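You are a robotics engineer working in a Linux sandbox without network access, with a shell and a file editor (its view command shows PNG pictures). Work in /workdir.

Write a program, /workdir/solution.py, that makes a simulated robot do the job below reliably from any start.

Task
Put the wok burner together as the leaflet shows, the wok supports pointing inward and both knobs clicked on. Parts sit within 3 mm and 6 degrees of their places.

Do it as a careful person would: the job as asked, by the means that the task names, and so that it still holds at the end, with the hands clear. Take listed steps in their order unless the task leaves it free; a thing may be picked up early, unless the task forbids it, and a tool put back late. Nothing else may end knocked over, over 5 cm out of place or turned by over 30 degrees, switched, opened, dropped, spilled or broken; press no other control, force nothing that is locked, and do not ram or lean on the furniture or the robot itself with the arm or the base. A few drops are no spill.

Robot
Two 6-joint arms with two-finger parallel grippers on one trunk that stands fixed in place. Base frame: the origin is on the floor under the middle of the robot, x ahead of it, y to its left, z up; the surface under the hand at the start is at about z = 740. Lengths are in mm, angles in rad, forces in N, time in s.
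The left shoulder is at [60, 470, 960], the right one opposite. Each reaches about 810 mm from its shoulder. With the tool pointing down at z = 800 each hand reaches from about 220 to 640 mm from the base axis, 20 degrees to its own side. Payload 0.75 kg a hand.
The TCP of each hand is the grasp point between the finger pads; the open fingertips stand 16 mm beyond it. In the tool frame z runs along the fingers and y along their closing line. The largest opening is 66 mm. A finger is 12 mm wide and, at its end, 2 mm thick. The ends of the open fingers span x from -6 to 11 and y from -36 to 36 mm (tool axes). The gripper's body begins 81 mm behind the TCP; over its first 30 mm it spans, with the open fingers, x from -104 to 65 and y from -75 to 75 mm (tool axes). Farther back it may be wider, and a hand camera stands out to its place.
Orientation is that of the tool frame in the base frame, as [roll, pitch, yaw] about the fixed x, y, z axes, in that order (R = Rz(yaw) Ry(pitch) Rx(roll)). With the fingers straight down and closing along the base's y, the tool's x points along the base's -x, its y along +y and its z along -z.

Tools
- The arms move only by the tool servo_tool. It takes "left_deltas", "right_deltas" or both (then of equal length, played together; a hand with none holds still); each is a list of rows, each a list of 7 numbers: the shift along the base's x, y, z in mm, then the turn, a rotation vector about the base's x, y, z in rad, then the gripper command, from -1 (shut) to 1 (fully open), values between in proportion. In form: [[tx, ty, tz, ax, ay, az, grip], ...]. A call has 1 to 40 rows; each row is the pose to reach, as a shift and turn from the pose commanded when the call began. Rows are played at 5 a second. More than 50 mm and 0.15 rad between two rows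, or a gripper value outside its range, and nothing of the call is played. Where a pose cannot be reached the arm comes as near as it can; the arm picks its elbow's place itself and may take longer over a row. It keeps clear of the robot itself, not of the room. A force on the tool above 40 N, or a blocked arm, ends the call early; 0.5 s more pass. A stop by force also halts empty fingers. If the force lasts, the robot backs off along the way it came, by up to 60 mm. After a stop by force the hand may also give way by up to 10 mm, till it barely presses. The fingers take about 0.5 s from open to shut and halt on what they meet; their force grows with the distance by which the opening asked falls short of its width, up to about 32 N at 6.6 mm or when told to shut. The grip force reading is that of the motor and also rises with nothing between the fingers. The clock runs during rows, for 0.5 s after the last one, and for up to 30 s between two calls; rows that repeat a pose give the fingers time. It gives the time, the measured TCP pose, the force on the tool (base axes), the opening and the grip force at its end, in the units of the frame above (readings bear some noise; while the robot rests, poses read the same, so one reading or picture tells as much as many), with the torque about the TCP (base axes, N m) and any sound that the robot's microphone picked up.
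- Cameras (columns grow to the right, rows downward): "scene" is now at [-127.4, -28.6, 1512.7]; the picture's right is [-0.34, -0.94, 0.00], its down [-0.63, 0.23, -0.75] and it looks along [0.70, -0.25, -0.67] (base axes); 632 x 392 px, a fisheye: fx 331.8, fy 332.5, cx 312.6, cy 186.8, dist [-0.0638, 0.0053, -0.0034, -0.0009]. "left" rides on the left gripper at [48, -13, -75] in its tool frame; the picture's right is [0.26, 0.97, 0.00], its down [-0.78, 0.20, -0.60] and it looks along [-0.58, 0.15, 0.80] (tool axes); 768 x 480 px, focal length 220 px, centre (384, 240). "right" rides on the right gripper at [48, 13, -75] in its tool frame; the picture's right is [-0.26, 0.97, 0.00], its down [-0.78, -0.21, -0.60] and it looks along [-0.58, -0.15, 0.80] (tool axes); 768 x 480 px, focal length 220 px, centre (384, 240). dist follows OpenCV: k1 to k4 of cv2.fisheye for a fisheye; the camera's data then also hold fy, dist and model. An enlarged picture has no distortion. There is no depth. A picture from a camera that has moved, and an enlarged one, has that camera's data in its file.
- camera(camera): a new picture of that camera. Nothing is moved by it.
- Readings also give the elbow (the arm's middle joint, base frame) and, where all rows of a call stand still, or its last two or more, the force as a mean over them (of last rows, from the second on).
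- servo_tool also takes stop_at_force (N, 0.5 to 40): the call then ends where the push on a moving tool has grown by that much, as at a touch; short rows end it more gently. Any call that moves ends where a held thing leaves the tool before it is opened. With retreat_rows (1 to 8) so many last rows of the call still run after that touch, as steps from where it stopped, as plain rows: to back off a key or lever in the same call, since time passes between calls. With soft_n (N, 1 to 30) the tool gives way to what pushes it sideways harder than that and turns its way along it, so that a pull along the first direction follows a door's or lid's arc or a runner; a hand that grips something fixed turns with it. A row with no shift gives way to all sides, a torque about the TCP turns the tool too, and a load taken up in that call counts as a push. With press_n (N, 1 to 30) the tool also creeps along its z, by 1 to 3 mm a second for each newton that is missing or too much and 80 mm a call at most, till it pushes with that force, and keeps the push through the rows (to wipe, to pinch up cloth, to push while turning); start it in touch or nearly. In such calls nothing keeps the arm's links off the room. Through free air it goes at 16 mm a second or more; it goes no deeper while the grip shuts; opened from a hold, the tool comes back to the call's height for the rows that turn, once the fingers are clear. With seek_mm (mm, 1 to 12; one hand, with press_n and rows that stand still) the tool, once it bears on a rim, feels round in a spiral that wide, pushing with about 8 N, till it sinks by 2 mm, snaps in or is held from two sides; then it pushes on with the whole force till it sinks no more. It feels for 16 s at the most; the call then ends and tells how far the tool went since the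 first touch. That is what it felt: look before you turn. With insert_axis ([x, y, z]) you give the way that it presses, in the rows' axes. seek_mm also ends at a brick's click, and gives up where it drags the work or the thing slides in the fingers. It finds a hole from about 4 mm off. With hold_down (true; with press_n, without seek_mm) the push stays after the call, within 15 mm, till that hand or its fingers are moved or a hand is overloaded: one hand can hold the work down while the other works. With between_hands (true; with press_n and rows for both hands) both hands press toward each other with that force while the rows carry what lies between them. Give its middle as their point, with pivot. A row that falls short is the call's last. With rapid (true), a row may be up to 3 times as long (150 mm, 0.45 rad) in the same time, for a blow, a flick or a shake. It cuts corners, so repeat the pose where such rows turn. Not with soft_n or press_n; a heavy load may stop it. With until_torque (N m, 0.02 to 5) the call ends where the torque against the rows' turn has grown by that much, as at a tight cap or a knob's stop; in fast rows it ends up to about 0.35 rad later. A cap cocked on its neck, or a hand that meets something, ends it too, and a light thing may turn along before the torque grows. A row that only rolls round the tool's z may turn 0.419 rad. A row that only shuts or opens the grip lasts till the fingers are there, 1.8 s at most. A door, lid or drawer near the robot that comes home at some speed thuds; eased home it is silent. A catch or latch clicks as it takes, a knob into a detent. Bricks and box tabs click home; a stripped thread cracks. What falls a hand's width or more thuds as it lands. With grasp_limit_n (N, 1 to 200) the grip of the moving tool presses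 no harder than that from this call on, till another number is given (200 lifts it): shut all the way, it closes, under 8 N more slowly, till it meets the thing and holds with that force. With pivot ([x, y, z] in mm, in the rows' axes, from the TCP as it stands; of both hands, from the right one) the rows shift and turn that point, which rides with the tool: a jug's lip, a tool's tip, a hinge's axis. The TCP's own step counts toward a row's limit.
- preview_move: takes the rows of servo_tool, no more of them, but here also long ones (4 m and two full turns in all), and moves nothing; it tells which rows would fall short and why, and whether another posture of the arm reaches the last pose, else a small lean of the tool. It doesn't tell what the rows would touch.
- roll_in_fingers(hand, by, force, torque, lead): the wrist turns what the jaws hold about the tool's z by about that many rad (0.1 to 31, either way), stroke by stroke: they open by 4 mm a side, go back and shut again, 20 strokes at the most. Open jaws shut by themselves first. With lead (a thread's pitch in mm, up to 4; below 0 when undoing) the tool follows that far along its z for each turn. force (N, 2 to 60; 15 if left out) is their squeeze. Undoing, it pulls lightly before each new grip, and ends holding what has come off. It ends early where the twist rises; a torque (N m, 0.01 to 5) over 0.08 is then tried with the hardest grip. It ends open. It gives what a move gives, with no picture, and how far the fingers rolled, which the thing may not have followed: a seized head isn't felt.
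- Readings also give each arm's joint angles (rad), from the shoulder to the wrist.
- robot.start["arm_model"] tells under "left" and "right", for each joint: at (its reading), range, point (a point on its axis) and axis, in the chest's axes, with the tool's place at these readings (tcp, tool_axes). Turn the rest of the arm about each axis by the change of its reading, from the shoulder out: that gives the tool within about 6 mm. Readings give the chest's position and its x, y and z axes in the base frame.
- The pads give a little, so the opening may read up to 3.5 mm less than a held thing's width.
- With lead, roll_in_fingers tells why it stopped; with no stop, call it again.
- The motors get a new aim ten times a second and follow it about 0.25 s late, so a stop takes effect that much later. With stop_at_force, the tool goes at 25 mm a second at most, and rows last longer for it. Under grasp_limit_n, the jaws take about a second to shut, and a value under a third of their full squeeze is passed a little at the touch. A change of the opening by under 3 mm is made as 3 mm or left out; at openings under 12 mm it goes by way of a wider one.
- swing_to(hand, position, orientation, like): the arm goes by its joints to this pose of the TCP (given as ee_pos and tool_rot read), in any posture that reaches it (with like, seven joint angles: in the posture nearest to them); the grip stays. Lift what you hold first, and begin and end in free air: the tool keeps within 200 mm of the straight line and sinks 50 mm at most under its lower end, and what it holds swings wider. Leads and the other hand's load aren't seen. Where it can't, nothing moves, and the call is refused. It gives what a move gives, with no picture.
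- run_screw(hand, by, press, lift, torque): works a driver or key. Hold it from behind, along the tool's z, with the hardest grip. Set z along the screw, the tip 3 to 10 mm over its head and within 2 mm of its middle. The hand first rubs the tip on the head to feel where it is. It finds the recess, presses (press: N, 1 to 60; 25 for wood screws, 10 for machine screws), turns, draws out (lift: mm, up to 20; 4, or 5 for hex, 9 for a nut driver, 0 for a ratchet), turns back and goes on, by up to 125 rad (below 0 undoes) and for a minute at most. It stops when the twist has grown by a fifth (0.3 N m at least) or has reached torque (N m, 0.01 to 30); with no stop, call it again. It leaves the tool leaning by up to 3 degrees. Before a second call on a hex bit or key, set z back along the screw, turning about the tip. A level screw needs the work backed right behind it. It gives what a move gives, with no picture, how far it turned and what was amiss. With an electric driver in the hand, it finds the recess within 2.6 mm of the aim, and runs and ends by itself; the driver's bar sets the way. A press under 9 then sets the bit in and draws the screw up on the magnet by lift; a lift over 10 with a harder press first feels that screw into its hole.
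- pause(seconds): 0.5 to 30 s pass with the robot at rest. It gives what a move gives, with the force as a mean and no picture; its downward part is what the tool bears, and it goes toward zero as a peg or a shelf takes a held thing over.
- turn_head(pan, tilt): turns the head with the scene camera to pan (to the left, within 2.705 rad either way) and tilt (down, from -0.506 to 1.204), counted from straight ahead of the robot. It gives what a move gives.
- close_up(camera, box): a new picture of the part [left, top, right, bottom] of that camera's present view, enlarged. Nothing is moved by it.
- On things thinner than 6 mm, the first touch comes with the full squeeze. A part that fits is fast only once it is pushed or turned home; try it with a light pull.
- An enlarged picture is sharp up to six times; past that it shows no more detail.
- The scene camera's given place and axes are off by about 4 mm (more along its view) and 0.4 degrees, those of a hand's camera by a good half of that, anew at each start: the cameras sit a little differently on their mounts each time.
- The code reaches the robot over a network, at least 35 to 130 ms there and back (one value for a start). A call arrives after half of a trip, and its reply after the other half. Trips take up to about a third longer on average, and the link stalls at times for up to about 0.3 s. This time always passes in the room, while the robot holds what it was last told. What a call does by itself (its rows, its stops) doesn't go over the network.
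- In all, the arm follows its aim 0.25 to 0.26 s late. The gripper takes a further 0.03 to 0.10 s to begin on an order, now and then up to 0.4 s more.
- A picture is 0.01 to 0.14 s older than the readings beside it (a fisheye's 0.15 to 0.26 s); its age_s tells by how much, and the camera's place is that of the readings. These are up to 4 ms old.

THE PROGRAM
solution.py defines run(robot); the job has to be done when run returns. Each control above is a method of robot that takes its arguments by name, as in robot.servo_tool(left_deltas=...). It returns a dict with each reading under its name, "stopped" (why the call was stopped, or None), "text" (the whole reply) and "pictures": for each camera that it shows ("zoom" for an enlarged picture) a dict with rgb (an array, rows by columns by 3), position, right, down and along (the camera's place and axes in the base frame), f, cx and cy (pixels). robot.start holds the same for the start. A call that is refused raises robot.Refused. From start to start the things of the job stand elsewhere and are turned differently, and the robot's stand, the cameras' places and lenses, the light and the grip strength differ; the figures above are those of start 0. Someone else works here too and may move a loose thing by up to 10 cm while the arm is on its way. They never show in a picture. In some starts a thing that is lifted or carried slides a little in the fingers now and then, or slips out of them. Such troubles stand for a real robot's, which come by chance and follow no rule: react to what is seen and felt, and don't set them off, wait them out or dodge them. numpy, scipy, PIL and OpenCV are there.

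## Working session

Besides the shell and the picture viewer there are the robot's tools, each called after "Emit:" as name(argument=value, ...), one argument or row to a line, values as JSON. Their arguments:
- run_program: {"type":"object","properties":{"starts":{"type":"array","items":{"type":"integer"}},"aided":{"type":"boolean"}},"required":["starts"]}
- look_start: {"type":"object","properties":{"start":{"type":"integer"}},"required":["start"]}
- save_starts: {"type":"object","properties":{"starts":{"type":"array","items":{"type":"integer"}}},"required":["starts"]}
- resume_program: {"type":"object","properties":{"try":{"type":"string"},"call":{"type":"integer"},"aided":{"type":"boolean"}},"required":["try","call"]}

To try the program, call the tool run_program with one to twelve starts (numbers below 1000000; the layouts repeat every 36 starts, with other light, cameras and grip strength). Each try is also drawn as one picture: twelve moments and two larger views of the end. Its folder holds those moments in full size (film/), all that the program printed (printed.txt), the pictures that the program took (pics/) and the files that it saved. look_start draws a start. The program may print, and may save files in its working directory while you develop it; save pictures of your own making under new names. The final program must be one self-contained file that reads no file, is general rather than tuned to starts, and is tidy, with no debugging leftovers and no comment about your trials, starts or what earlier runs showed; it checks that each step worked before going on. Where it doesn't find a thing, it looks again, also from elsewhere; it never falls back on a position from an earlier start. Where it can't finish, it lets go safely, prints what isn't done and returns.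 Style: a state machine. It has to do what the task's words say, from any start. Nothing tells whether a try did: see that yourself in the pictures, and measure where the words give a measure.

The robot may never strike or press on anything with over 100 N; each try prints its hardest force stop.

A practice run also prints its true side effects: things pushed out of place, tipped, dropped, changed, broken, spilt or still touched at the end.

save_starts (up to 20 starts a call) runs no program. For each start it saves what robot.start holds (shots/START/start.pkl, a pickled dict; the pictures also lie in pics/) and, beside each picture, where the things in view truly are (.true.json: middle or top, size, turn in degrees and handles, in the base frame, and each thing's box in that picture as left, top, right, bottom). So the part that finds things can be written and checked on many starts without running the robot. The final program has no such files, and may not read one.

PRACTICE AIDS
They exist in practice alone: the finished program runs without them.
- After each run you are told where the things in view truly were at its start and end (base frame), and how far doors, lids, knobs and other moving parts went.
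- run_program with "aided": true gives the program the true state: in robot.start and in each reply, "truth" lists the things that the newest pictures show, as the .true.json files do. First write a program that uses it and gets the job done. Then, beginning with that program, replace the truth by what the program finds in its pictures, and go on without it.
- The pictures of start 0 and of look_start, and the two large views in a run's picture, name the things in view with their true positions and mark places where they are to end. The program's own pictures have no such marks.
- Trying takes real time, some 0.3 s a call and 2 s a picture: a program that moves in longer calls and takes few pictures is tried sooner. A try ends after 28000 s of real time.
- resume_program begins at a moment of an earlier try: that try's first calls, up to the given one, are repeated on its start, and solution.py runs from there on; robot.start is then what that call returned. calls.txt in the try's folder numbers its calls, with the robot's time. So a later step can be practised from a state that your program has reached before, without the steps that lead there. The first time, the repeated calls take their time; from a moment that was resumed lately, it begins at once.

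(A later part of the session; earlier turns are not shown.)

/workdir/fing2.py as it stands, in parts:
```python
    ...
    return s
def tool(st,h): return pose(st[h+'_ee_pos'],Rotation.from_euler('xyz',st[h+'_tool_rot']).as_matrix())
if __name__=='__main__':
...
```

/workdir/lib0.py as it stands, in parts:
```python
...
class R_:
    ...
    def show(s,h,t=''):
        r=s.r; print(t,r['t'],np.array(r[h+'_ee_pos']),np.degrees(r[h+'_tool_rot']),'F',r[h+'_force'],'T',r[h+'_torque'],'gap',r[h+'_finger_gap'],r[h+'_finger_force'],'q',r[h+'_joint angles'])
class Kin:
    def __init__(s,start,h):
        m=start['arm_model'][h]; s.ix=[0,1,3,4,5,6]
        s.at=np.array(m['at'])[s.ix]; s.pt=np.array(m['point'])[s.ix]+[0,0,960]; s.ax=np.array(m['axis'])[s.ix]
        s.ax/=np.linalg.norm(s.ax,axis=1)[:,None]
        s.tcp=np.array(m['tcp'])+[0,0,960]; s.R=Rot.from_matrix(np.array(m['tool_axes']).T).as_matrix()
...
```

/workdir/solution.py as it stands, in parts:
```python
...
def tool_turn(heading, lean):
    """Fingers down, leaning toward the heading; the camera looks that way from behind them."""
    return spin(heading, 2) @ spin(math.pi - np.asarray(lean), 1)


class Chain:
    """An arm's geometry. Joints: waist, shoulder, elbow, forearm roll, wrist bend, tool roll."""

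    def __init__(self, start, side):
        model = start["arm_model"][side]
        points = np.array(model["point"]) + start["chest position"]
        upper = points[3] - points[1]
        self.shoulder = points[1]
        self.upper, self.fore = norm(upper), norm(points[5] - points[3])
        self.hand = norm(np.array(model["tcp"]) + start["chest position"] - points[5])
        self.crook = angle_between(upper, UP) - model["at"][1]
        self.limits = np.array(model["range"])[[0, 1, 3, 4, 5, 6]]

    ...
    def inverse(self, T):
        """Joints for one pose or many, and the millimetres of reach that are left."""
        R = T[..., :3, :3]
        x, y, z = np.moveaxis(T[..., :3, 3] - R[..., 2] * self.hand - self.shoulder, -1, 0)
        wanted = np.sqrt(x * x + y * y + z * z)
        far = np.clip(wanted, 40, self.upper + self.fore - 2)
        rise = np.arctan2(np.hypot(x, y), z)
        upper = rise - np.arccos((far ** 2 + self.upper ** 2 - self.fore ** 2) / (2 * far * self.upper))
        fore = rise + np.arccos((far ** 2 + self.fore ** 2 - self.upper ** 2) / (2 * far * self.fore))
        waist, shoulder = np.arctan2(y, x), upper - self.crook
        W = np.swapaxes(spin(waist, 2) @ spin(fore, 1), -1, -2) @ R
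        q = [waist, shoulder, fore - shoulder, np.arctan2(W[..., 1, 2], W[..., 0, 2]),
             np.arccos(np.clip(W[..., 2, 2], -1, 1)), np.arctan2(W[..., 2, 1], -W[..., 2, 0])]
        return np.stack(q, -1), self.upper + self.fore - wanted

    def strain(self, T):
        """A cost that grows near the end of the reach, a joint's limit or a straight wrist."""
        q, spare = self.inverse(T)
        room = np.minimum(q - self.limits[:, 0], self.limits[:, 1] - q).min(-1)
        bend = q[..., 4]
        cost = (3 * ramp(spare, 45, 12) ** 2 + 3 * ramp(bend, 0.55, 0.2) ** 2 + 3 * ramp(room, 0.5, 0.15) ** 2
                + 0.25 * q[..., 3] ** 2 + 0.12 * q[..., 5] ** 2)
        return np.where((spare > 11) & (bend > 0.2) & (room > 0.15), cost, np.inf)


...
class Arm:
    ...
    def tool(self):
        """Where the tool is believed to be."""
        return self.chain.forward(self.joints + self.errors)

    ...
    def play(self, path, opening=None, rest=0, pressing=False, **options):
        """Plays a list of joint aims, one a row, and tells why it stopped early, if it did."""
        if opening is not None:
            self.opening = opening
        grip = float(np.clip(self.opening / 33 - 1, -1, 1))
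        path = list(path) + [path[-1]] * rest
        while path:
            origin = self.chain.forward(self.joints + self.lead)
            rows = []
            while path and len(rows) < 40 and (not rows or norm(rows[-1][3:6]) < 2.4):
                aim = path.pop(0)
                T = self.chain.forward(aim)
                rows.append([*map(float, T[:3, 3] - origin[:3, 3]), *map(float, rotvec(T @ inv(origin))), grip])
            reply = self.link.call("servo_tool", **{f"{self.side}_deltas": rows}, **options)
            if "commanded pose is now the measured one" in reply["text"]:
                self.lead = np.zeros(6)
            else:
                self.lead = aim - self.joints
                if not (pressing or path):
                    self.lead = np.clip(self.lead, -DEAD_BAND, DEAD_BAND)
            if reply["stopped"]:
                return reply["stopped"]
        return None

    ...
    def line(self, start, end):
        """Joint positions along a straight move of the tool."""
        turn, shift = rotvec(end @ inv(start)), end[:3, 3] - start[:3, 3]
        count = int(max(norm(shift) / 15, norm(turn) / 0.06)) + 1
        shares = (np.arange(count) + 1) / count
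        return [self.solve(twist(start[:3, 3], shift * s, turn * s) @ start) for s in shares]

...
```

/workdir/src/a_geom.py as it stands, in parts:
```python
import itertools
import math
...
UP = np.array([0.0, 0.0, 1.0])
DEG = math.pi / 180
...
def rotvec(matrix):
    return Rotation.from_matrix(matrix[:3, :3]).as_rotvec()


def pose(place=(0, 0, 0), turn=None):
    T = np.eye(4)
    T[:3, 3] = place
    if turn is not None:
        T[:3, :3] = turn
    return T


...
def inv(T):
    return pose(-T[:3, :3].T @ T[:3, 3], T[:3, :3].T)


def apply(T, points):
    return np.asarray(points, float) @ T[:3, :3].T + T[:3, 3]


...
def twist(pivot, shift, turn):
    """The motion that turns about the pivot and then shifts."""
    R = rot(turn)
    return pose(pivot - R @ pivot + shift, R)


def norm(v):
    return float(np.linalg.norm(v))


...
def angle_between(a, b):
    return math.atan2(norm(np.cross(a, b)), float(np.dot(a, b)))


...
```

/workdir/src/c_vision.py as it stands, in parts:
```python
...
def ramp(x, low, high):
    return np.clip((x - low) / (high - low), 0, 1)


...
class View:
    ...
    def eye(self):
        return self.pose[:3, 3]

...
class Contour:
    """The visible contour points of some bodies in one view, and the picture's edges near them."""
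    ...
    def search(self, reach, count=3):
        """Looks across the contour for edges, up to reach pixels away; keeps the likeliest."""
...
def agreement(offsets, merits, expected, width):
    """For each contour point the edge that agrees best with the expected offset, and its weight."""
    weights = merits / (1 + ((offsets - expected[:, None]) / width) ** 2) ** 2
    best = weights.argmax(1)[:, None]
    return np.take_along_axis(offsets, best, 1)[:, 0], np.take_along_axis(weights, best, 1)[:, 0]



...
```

View /workdir/v/a.png

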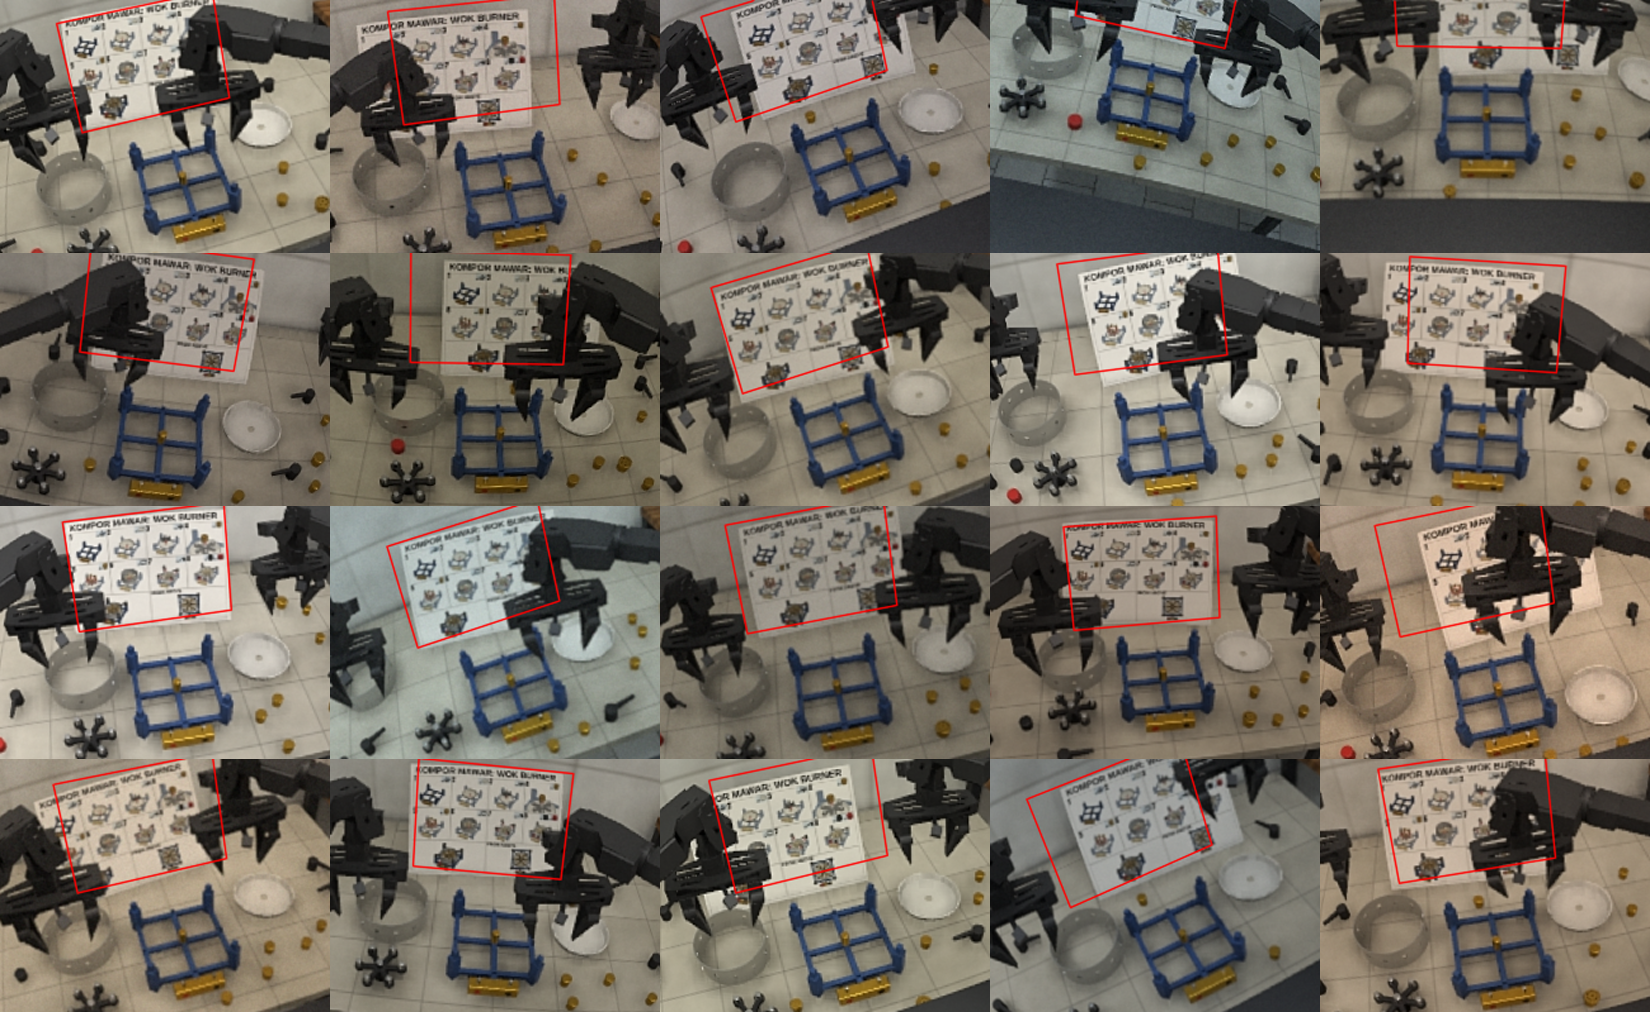

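```bash
cd /workdir && cat > src/e_arm.py <<'EOF'


# ---------------------------------------------------------------- the arms

SIDES = ("left", "right")

# How far a joint trails its command (rad): by its own weight, by friction, and by friction under that weight.
SAG = np.array([0, 19.5, 7.0, 0, 0, 0]) * 1e-3
FRICTION = np.array([3.0, 8.0, 6.5, 2.5, 4.5, 3.0]) * 1e-3
DRAG = np.array([0, 10.0, 1.5, 0, 0, 0]) * 1e-3
JERK = 2.3e-3                                                    # rad by which a joint that moves may miss
STIFFNESS = np.array([40, 120, 250, 15, 37, 8]) * 1e3            # N mm per rad
MISREADING = np.array([15, 15, 18, 40, 35, 45]) * 1e-3           # rad by which the joints may be read wrong


def spin(angle, axis):
    """Rotation matrices about x, y or z (axis 0, 1 or 2) for an array of angles."""
    i, j = (axis + 1) % 3, (axis + 2) % 3
    R = np.zeros(np.shape(angle) + (3, 3))
    R[..., axis, axis] = 1
    R[..., i, i] = R[..., j, j] = np.cos(angle)
    R[..., j, i] = np.sin(angle)
    R[..., i, j] = -R[..., j, i]
    return R


def tool_turn(heading, lean, slant=0.0):
    """Fingers down, leaning toward the heading; the camera looks that way from behind them."""
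    return spin(heading, 2) @ spin(slant, 0) @ spin(math.pi - np.asarray(lean), 1)


class Chain:
    """An arm's geometry. Joints: waist, shoulder, elbow, forearm roll, wrist bend, tool roll."""

    def __init__(self, start, side):
        model = start["arm_model"][side]
        points = np.array(model["point"]) + start["chest position"]
        upper = points[3] - points[1]
        self.shoulder = points[1]
        self.upper, self.fore = norm(upper), norm(points[5] - points[3])
        self.hand = norm(np.array(model["tcp"]) + start["chest position"] - points[5])
        self.crook = angle_between(upper, UP) - model["at"][1]
        self.limits = np.array(model["range"])[[0, 1, 3, 4, 5, 6]]

    def _links(self, q):
        waist = spin(q[0], 2)
        elbow = self.shoulder + waist @ spin(q[1] + self.crook, 1)[:, 2] * self.upper
        fore = waist @ spin(q[1] + q[2], 1)
        wrist = elbow + fore[:, 2] * self.fore
        rolled = fore @ spin(q[3], 2)
        R = rolled @ spin(q[4], 1) @ spin(q[5], 2)
        axes = np.array([UP, waist[:, 1], waist[:, 1], fore[:, 2], rolled[:, 1], R[:, 2]])
        pivots = np.array([self.shoulder, self.shoulder, elbow, wrist, wrist, wrist])
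        return pose(wrist + R[:, 2] * self.hand, R), axes, pivots

    def forward(self, q):
        return self._links(q)[0]

    def jacobian(self, q, point):
        """The shift of a point that rides with the tool, and its turn, for each joint."""
        _, axes, pivots = self._links(q)
        return np.vstack([np.cross(axes, point - pivots).T, axes.T])

    def load(self, q):
        """The share of the arm's own weight that bears on each joint."""
        fore = math.sin(q[1] + q[2])
        hand = 0.25 * (fore * math.cos(q[4]) + math.cos(q[1] + q[2]) * math.sin(q[4]) * math.cos(q[3]))
        return np.array([0, math.sin(q[1] + self.crook) + 0.6 * (fore + hand), fore + hand, 0, 0, 0])

    def inverse(self, T):
        """Joints for one pose or many, and the millimetres of reach that are left."""
        R = T[..., :3, :3]
        x, y, z = np.moveaxis(T[..., :3, 3] - R[..., 2] * self.hand - self.shoulder, -1, 0)
        wanted = np.sqrt(x * x + y * y + z * z)
        far = np.clip(wanted, 40, self.upper + self.fore - 2)
        rise = np.arctan2(np.hypot(x, y), z)
        upper = rise - np.arccos((far ** 2 + self.upper ** 2 - self.fore ** 2) / (2 * far * self.upper))
        fore = rise + np.arccos((far ** 2 + self.fore ** 2 - self.upper ** 2) / (2 * far * self.fore))
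        waist, shoulder = np.arctan2(y, x), upper - self.crook
        W = np.swapaxes(spin(waist, 2) @ spin(fore, 1), -1, -2) @ R
        q = [waist, shoulder, fore - shoulder, np.arctan2(W[..., 1, 2], W[..., 0, 2]),
             np.arccos(np.clip(W[..., 2, 2], -1, 1)), np.arctan2(W[..., 2, 1], -W[..., 2, 0])]
        return np.stack(q, -1), self.upper + self.fore - wanted

    def strain(self, T):
        """A cost that grows near the end of the reach, a joint's limit or a straight wrist."""
        q, spare = self.inverse(T)
        room = np.minimum(q - self.limits[:, 0], self.limits[:, 1] - q).min(-1)
        bend = q[..., 4]
        cost = (3 * ramp(spare, 45, 10) ** 2 + 3 * ramp(bend, 0.65, 0.25) ** 2 + 3 * ramp(room, 0.5, 0.15) ** 2
                + 0.25 * q[..., 3] ** 2 + 0.12 * q[..., 5] ** 2)
        return np.where((spare > 10) & (bend > 0.25) & (room > 0.15) & (np.abs(q[..., 3]) < 1.9), cost, np.inf)


class Arm:
    """Moves one arm by its joints, leading each by its lag, and keeps track of how its readings err."""

    def __init__(self, robot, side):
        self.robot, self.side = robot, side
        self.chain = Chain(robot.start, side)
        self.note(robot.start)
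        self.command = self.joints
        self.opening = 66.0                           # as commanded
        self.way = np.zeros(6)                        # the sense in which each joint moved last
        self.trim = np.zeros((2, 6))                  # lag beyond the usual, going up and going down
        self.errors = np.zeros(6)                     # true minus read joint angles
        self.doubt = np.diag(MISREADING ** 2)         # their covariance
        self.sounds = ""
        self.home = pose((250, math.copysign(430, self.chain.shoulder[1]), 1050), tool_turn(0, 0))
        self.parked = False

    def note(self, reply):
        turn = Rotation.from_euler("xyz", reply[self.side + "_tool_rot"]).as_matrix()
        self.read = pose(reply[self.side + "_ee_pos"], turn)
        self.gap = reply[self.side + "_finger_gap"]

    @property
    def joints(self):
        return self.chain.inverse(self.read)[0]

    @property
    def tool(self):
        """Where the tool is believed to be."""
        return self.chain.forward(self.joints + self.errors)

    def solve(self, T):
        return self.chain.inverse(T)[0] - self.errors

    def lag(self, q, way):
        load = self.chain.load(q)
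        return way * (FRICTION + DRAG * np.abs(load)) - SAG * load + np.where(way > 0, *self.trim)

    def swing_home(self):
        """Parks from a free pose, after which the commanded pose is known."""
        angles = Rotation.from_matrix(self.home[:3, :3]).as_euler("xyz")
        self.note(self.robot.swing_to(hand=self.side, position=self.home[:3, 3].tolist(), orientation=angles.tolist()))
        self.command, self.parked = self.chain.inverse(self.home)[0], True

    def play(self, commands):
        """Plays joint commands, one a row, and tells why it stopped early, if it did."""
        grip = float(np.clip(self.opening / 33 - 1, -1, 1))
        path, last = [], self.command
        for aim in commands:
            A, B = self.chain.forward(last), self.chain.forward(aim)
            count = int(max(norm(B[:3, 3] - A[:3, 3]) / 45, norm(rotvec(B @ inv(A))) / 0.135)) + 1
            path += [last + (aim - last) * (k + 1) / count for k in range(count)]
            last = aim
        self.parked = False
        while path:
            origin, rows = self.chain.forward(self.command), []
            while path and len(rows) < 40 and (not rows or norm(rows[-1][3:6]) < 2.4):
                self.command = path.pop(0)
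                T = self.chain.forward(self.command)
                rows.append([*(T[:3, 3] - origin[:3, 3]).tolist(), *rotvec(T @ inv(origin)).tolist(), grip])
            reply = self.robot.servo_tool(**{self.side + "_deltas": rows})
            self.note(reply)
            self.sounds += "".join(line for line in reply["text"].splitlines() if "sound" in line)
            if "commanded pose is now the measured one" in reply["text"]:
                self.command, self.way = self.joints, np.zeros(6)
            if reply["stopped"]:
                return reply["stopped"]
        return None

    def track(self, aims, free=True):
        """Leads the joints through the aims. A free move also shows how much they lag."""
        start = reached = self.joints
        command, commands = self.command, []
        for aim in aims:
            moving = np.abs(aim - reached) > 0.0005
            self.way = np.where(moving, np.sign(aim - reached), self.way)
            reached = np.where(moving, aim, reached)
            command = np.where(reached != start, reached + self.lag(reached, self.way), command)
            commands.append(command)
        stopped = self.play(commands)
        if free and not stopped:
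            short = np.clip(reached - self.joints, -0.02, 0.02) * (reached != start)
            self.trim += 0.4 * short * np.where([self.way > 0, self.way < 0], 1, 0.3)
        return stopped

    def follow(self, corners, speed=40.0):
        """Goes through the given joint positions at about speed millimetres a row, easing off and in."""
        corners = [self.joints, *corners]
        dense = [corners[0]]
        for a, b in zip(corners, corners[1:]):
            count = int(np.abs(b - a).max() / 0.03) + 1
            dense += [a + (b - a) * (k + 1) / count for k in range(count)]
        poses = [self.chain.forward(q) for q in dense]
        steps = [max(norm(B[:3, 3] - A[:3, 3]), 330 * norm(rotvec(B @ inv(A))), 130 * np.abs(b - a).max())
                 for A, B, a, b in zip(poses, poses[1:], dense, dense[1:])]
        length = np.cumsum([0, *steps])
        for count in itertools.count(1):
            paces = np.minimum(1, 0.3 * np.minimum(np.arange(count, 0, -1), np.arange(1, count + 1)))
            if paces.sum() * speed >= length[-1]:
                break
        marks = np.cumsum(paces) / paces.sum() * length[-1]
        return self.track(np.array([np.interp(marks, length, column) for column in np.array(dense).T]).T)

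    def line(self, start, end):
        """Joint positions along a straight move of the tool."""
        turn, shift = rotvec(end @ inv(start)), end[:3, 3] - start[:3, 3]
        count = int(max(norm(shift) / 15, norm(turn) / 0.06)) + 1
        shares = (np.arange(count) + 1) / count
        return [self.solve(twist(start[:3, 3], shift * s, turn * s) @ start) for s in shares]

    def glide(self, goal, speed=12.0):
        return self.follow(self.line(self.tool, goal), speed)

    def nudge(self, goal, point, pace=2.5, free=True):
        """A short move that puts a point riding with the tool in place, stirring no more joints than pay."""
        tool, joints = self.tool, self.joints
        motion = goal @ inv(tool)
        scale = np.array([1, 1, 0.5, 45, 45, 45])
        wanted = np.r_[apply(motion, point) - point, rotvec(motion)] * scale
        J = self.chain.jacobian(joints + self.errors, point) * scale[:, None]
        options = []
        for stirred in itertools.product((False, True), repeat=6):
            A = J * stirred
            step = np.linalg.solve(A.T @ A + 25 * np.eye(6), A.T @ wanted)
            misses = JERK * np.where(step * self.way > 0, 0.8, 1.2) * np.linalg.norm(A, axis=0)
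            options.append((norm(A @ step - wanted) ** 2 + norm(misses) ** 2, step))
        step = min(options, key=lambda option: option[0])[1]
        count = int(norm((J @ step / scale)[:3]) / pace) + 1
        return self.track([joints + step * (k + 1) / count for k in range(count)], free)

    def push(self, force, point, rows=4):
        """Adds a force (N, base axes) at a point to what the tool exerts."""
        step = self.chain.jacobian(self.joints + self.errors, point)[:3].T @ force / STIFFNESS
        return self.play([self.command + step * (k + 1) / rows for k in range(rows)])

    def fingers(self, opening, rows=1):
        self.opening = opening
        return self.play([self.command] * rows)
EOF
cat >> src/c_vision.py <<'EOF'


Match = collections.namedtuple("Match", "motion information quality count")


def fit(view, bodies, pivot, covariance, reaches, screens=(), motion=np.eye(4)):
    """Moves the bodies until their contours lie on the picture's edges.

    The covariance is that of their shift and their turn about the pivot; each reach (mm) is one round's."""
    prior = np.linalg.inv(covariance)
    faint, step = bodies[0][0].faint, bodies[0][0].step
    for reach in reaches:
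        contour = Contour(view, [(shape, motion @ T) for shape, T in bodies], screens, faint or reach < 1.3)
        if len(contour.points) < 8:
            return Match(motion, np.zeros((6, 6)), 0.0, 0)
        gain = float(np.median(contour.gain))
        contour.search(max(reach * gain, 3))
        centre = apply(motion, pivot)
        J, gone, x = contour.jacobian(centre), np.r_[centre - pivot, rotvec(motion)], np.zeros(6)
        for width in np.maximum(np.geomspace(0.7, 0.2, 6) * reach * gain, 0.8):
            offsets, weights = agreement(contour.offsets, contour.merits, J @ x, width)
            weights = weights * step / 5 / (0.4 * width ** 2 + (0.05 * gain) ** 2)
            information = J.T @ (J * weights[:, None])
            x = np.linalg.solve(information + prior, J.T @ (weights * offsets) - prior @ gone)
        motion = twist(centre, x[:3], x[3:]) @ motion
    judged = contour.rims | faint
    weights = agreement(contour.offsets, contour.merits, J @ x, max(0.7 * gain, 1.5))[1]
    return Match(motion, information, float(weights[judged].sum() / max(judged.sum(), 1)), int(judged.sum()))


def spread(level, height, tilt, yaw):
    """A covariance for a shift (mm) and a turn (degrees)."""
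    return np.diag(np.array([level, level, height, tilt * DEG, tilt * DEG, yaw * DEG]) ** 2)
EOF
sed -i 's/^import itertools/import collections\nimport dataclasses\nimport itertools/' src/a_geom.py
cat runs/006_start0/pics/$(ls runs/006_start0/pics | grep left.json | head -1); ls runs/006_start0/pics | head -20; cat fing2.py | tail -22
```

```text
{"position": [292.0, 89.7, 1122.6], "right": [-0.2536, 0.9672, 0.0103], "down": [0.7815, 0.1987, 0.5914], "along": [0.57, 0.1581, -0.8063], "f": 220.0, "cx": 384.0, "cy": 240.0, "age_s": 0.038}000_left.json
000_left.png
000_right.json
000_right.png
000_scene.json
000_scene.png
005_scene.json
005_scene.png
006_zoom.json
006_zoom.png
007_zoom.json
007_zoom.png
008_zoom.json
008_zoom.png
009_zoom.json
009_zoom.png
012_left.json
012_left.png
013_zoom.json
013_zoom.png
    for s in range(20):
        d=pickle.load(open(f'shots/{s}/start.pkl','rb'))
        for h in ('left','right'):
            v=mkview(d['pictures'][h]); T=tool(d,h); v.pose=inv(T)@v.pose; obs.append(v)
    par=dict(tx0=-6,tx1=6,ty=2,nx0=-16,nx1=25,ny=14)
    from scipy.spatial import cKDTree
    for it,reach in enumerate((14,12,8,6,4,4)):
        sh=mkfing(**par); alt=[mkfing(**{**par,k:par[k]+.02}) for k in par]; k=len(par); H=np.eye(k)*.3; g=np.zeros(k); xs=[]
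        for v in obs:
            M,q,n=fit0([v],[(sh,np.eye(4))],v.eye,[1.5]*3+[.003]*3,[10,5,3]); xs.append(np.r_[apply(M,v.eye)-v.eye,q])
            c=Contour(v,[(sh,M)]).search(reach); o,w=agreement(c.offsets,c.merits,np.zeros(len(c.points)),max(1,reach/3)); D=[]
            for a in alt:
                P=apply(M,a.outline(apply(inv(M),v.eye))[0]); d,i=cKDTree(P).query(c.points); D.append(np.where(d<0.1,((P[i]-c.points)*c.normals).sum(1),0)*c.gain/0.02)
            A=np.c_[np.array(D).T,c.jacobian(v.eye)[:,:3]]; N=A.T@(A*w[:,None]); b=A.T@(w*o); N[k:,k:]+=np.eye(3)*2; b[k:]-=2*xs[-1][:3]
            S=np.linalg.inv(N[k:,k:]); H+=N[:k,:k]-N[:k,k:]@S@N[k:,:k]; g+=b[:k]-N[:k,k:]@S@b[k:]
        for kk,x in zip(par,np.linalg.solve(H,g)): par[kk]+=x
        xs=np.array(xs); print({k:round(float(x),2) for k,x in par.items()},xs[0::2].mean(0),xs[1::2].mean(0),xs.std(0))
    ims=[]
    for f,gap,ref in (('085_right',66,1),('019_right',22,1),('057_right',0,1),('133_left',30.8,0)):
        v=mkview(loadpic('runs/005_start0/pics/'+f+'.png')); v.pose=obs[ref].pose
        ims.append(draw(v,[(mkfing(gap,**par,drawn=True),pose(xs[ref][:3]))],k=1.25,creases=False))
    mont(ims,'v/a.png',2)
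```

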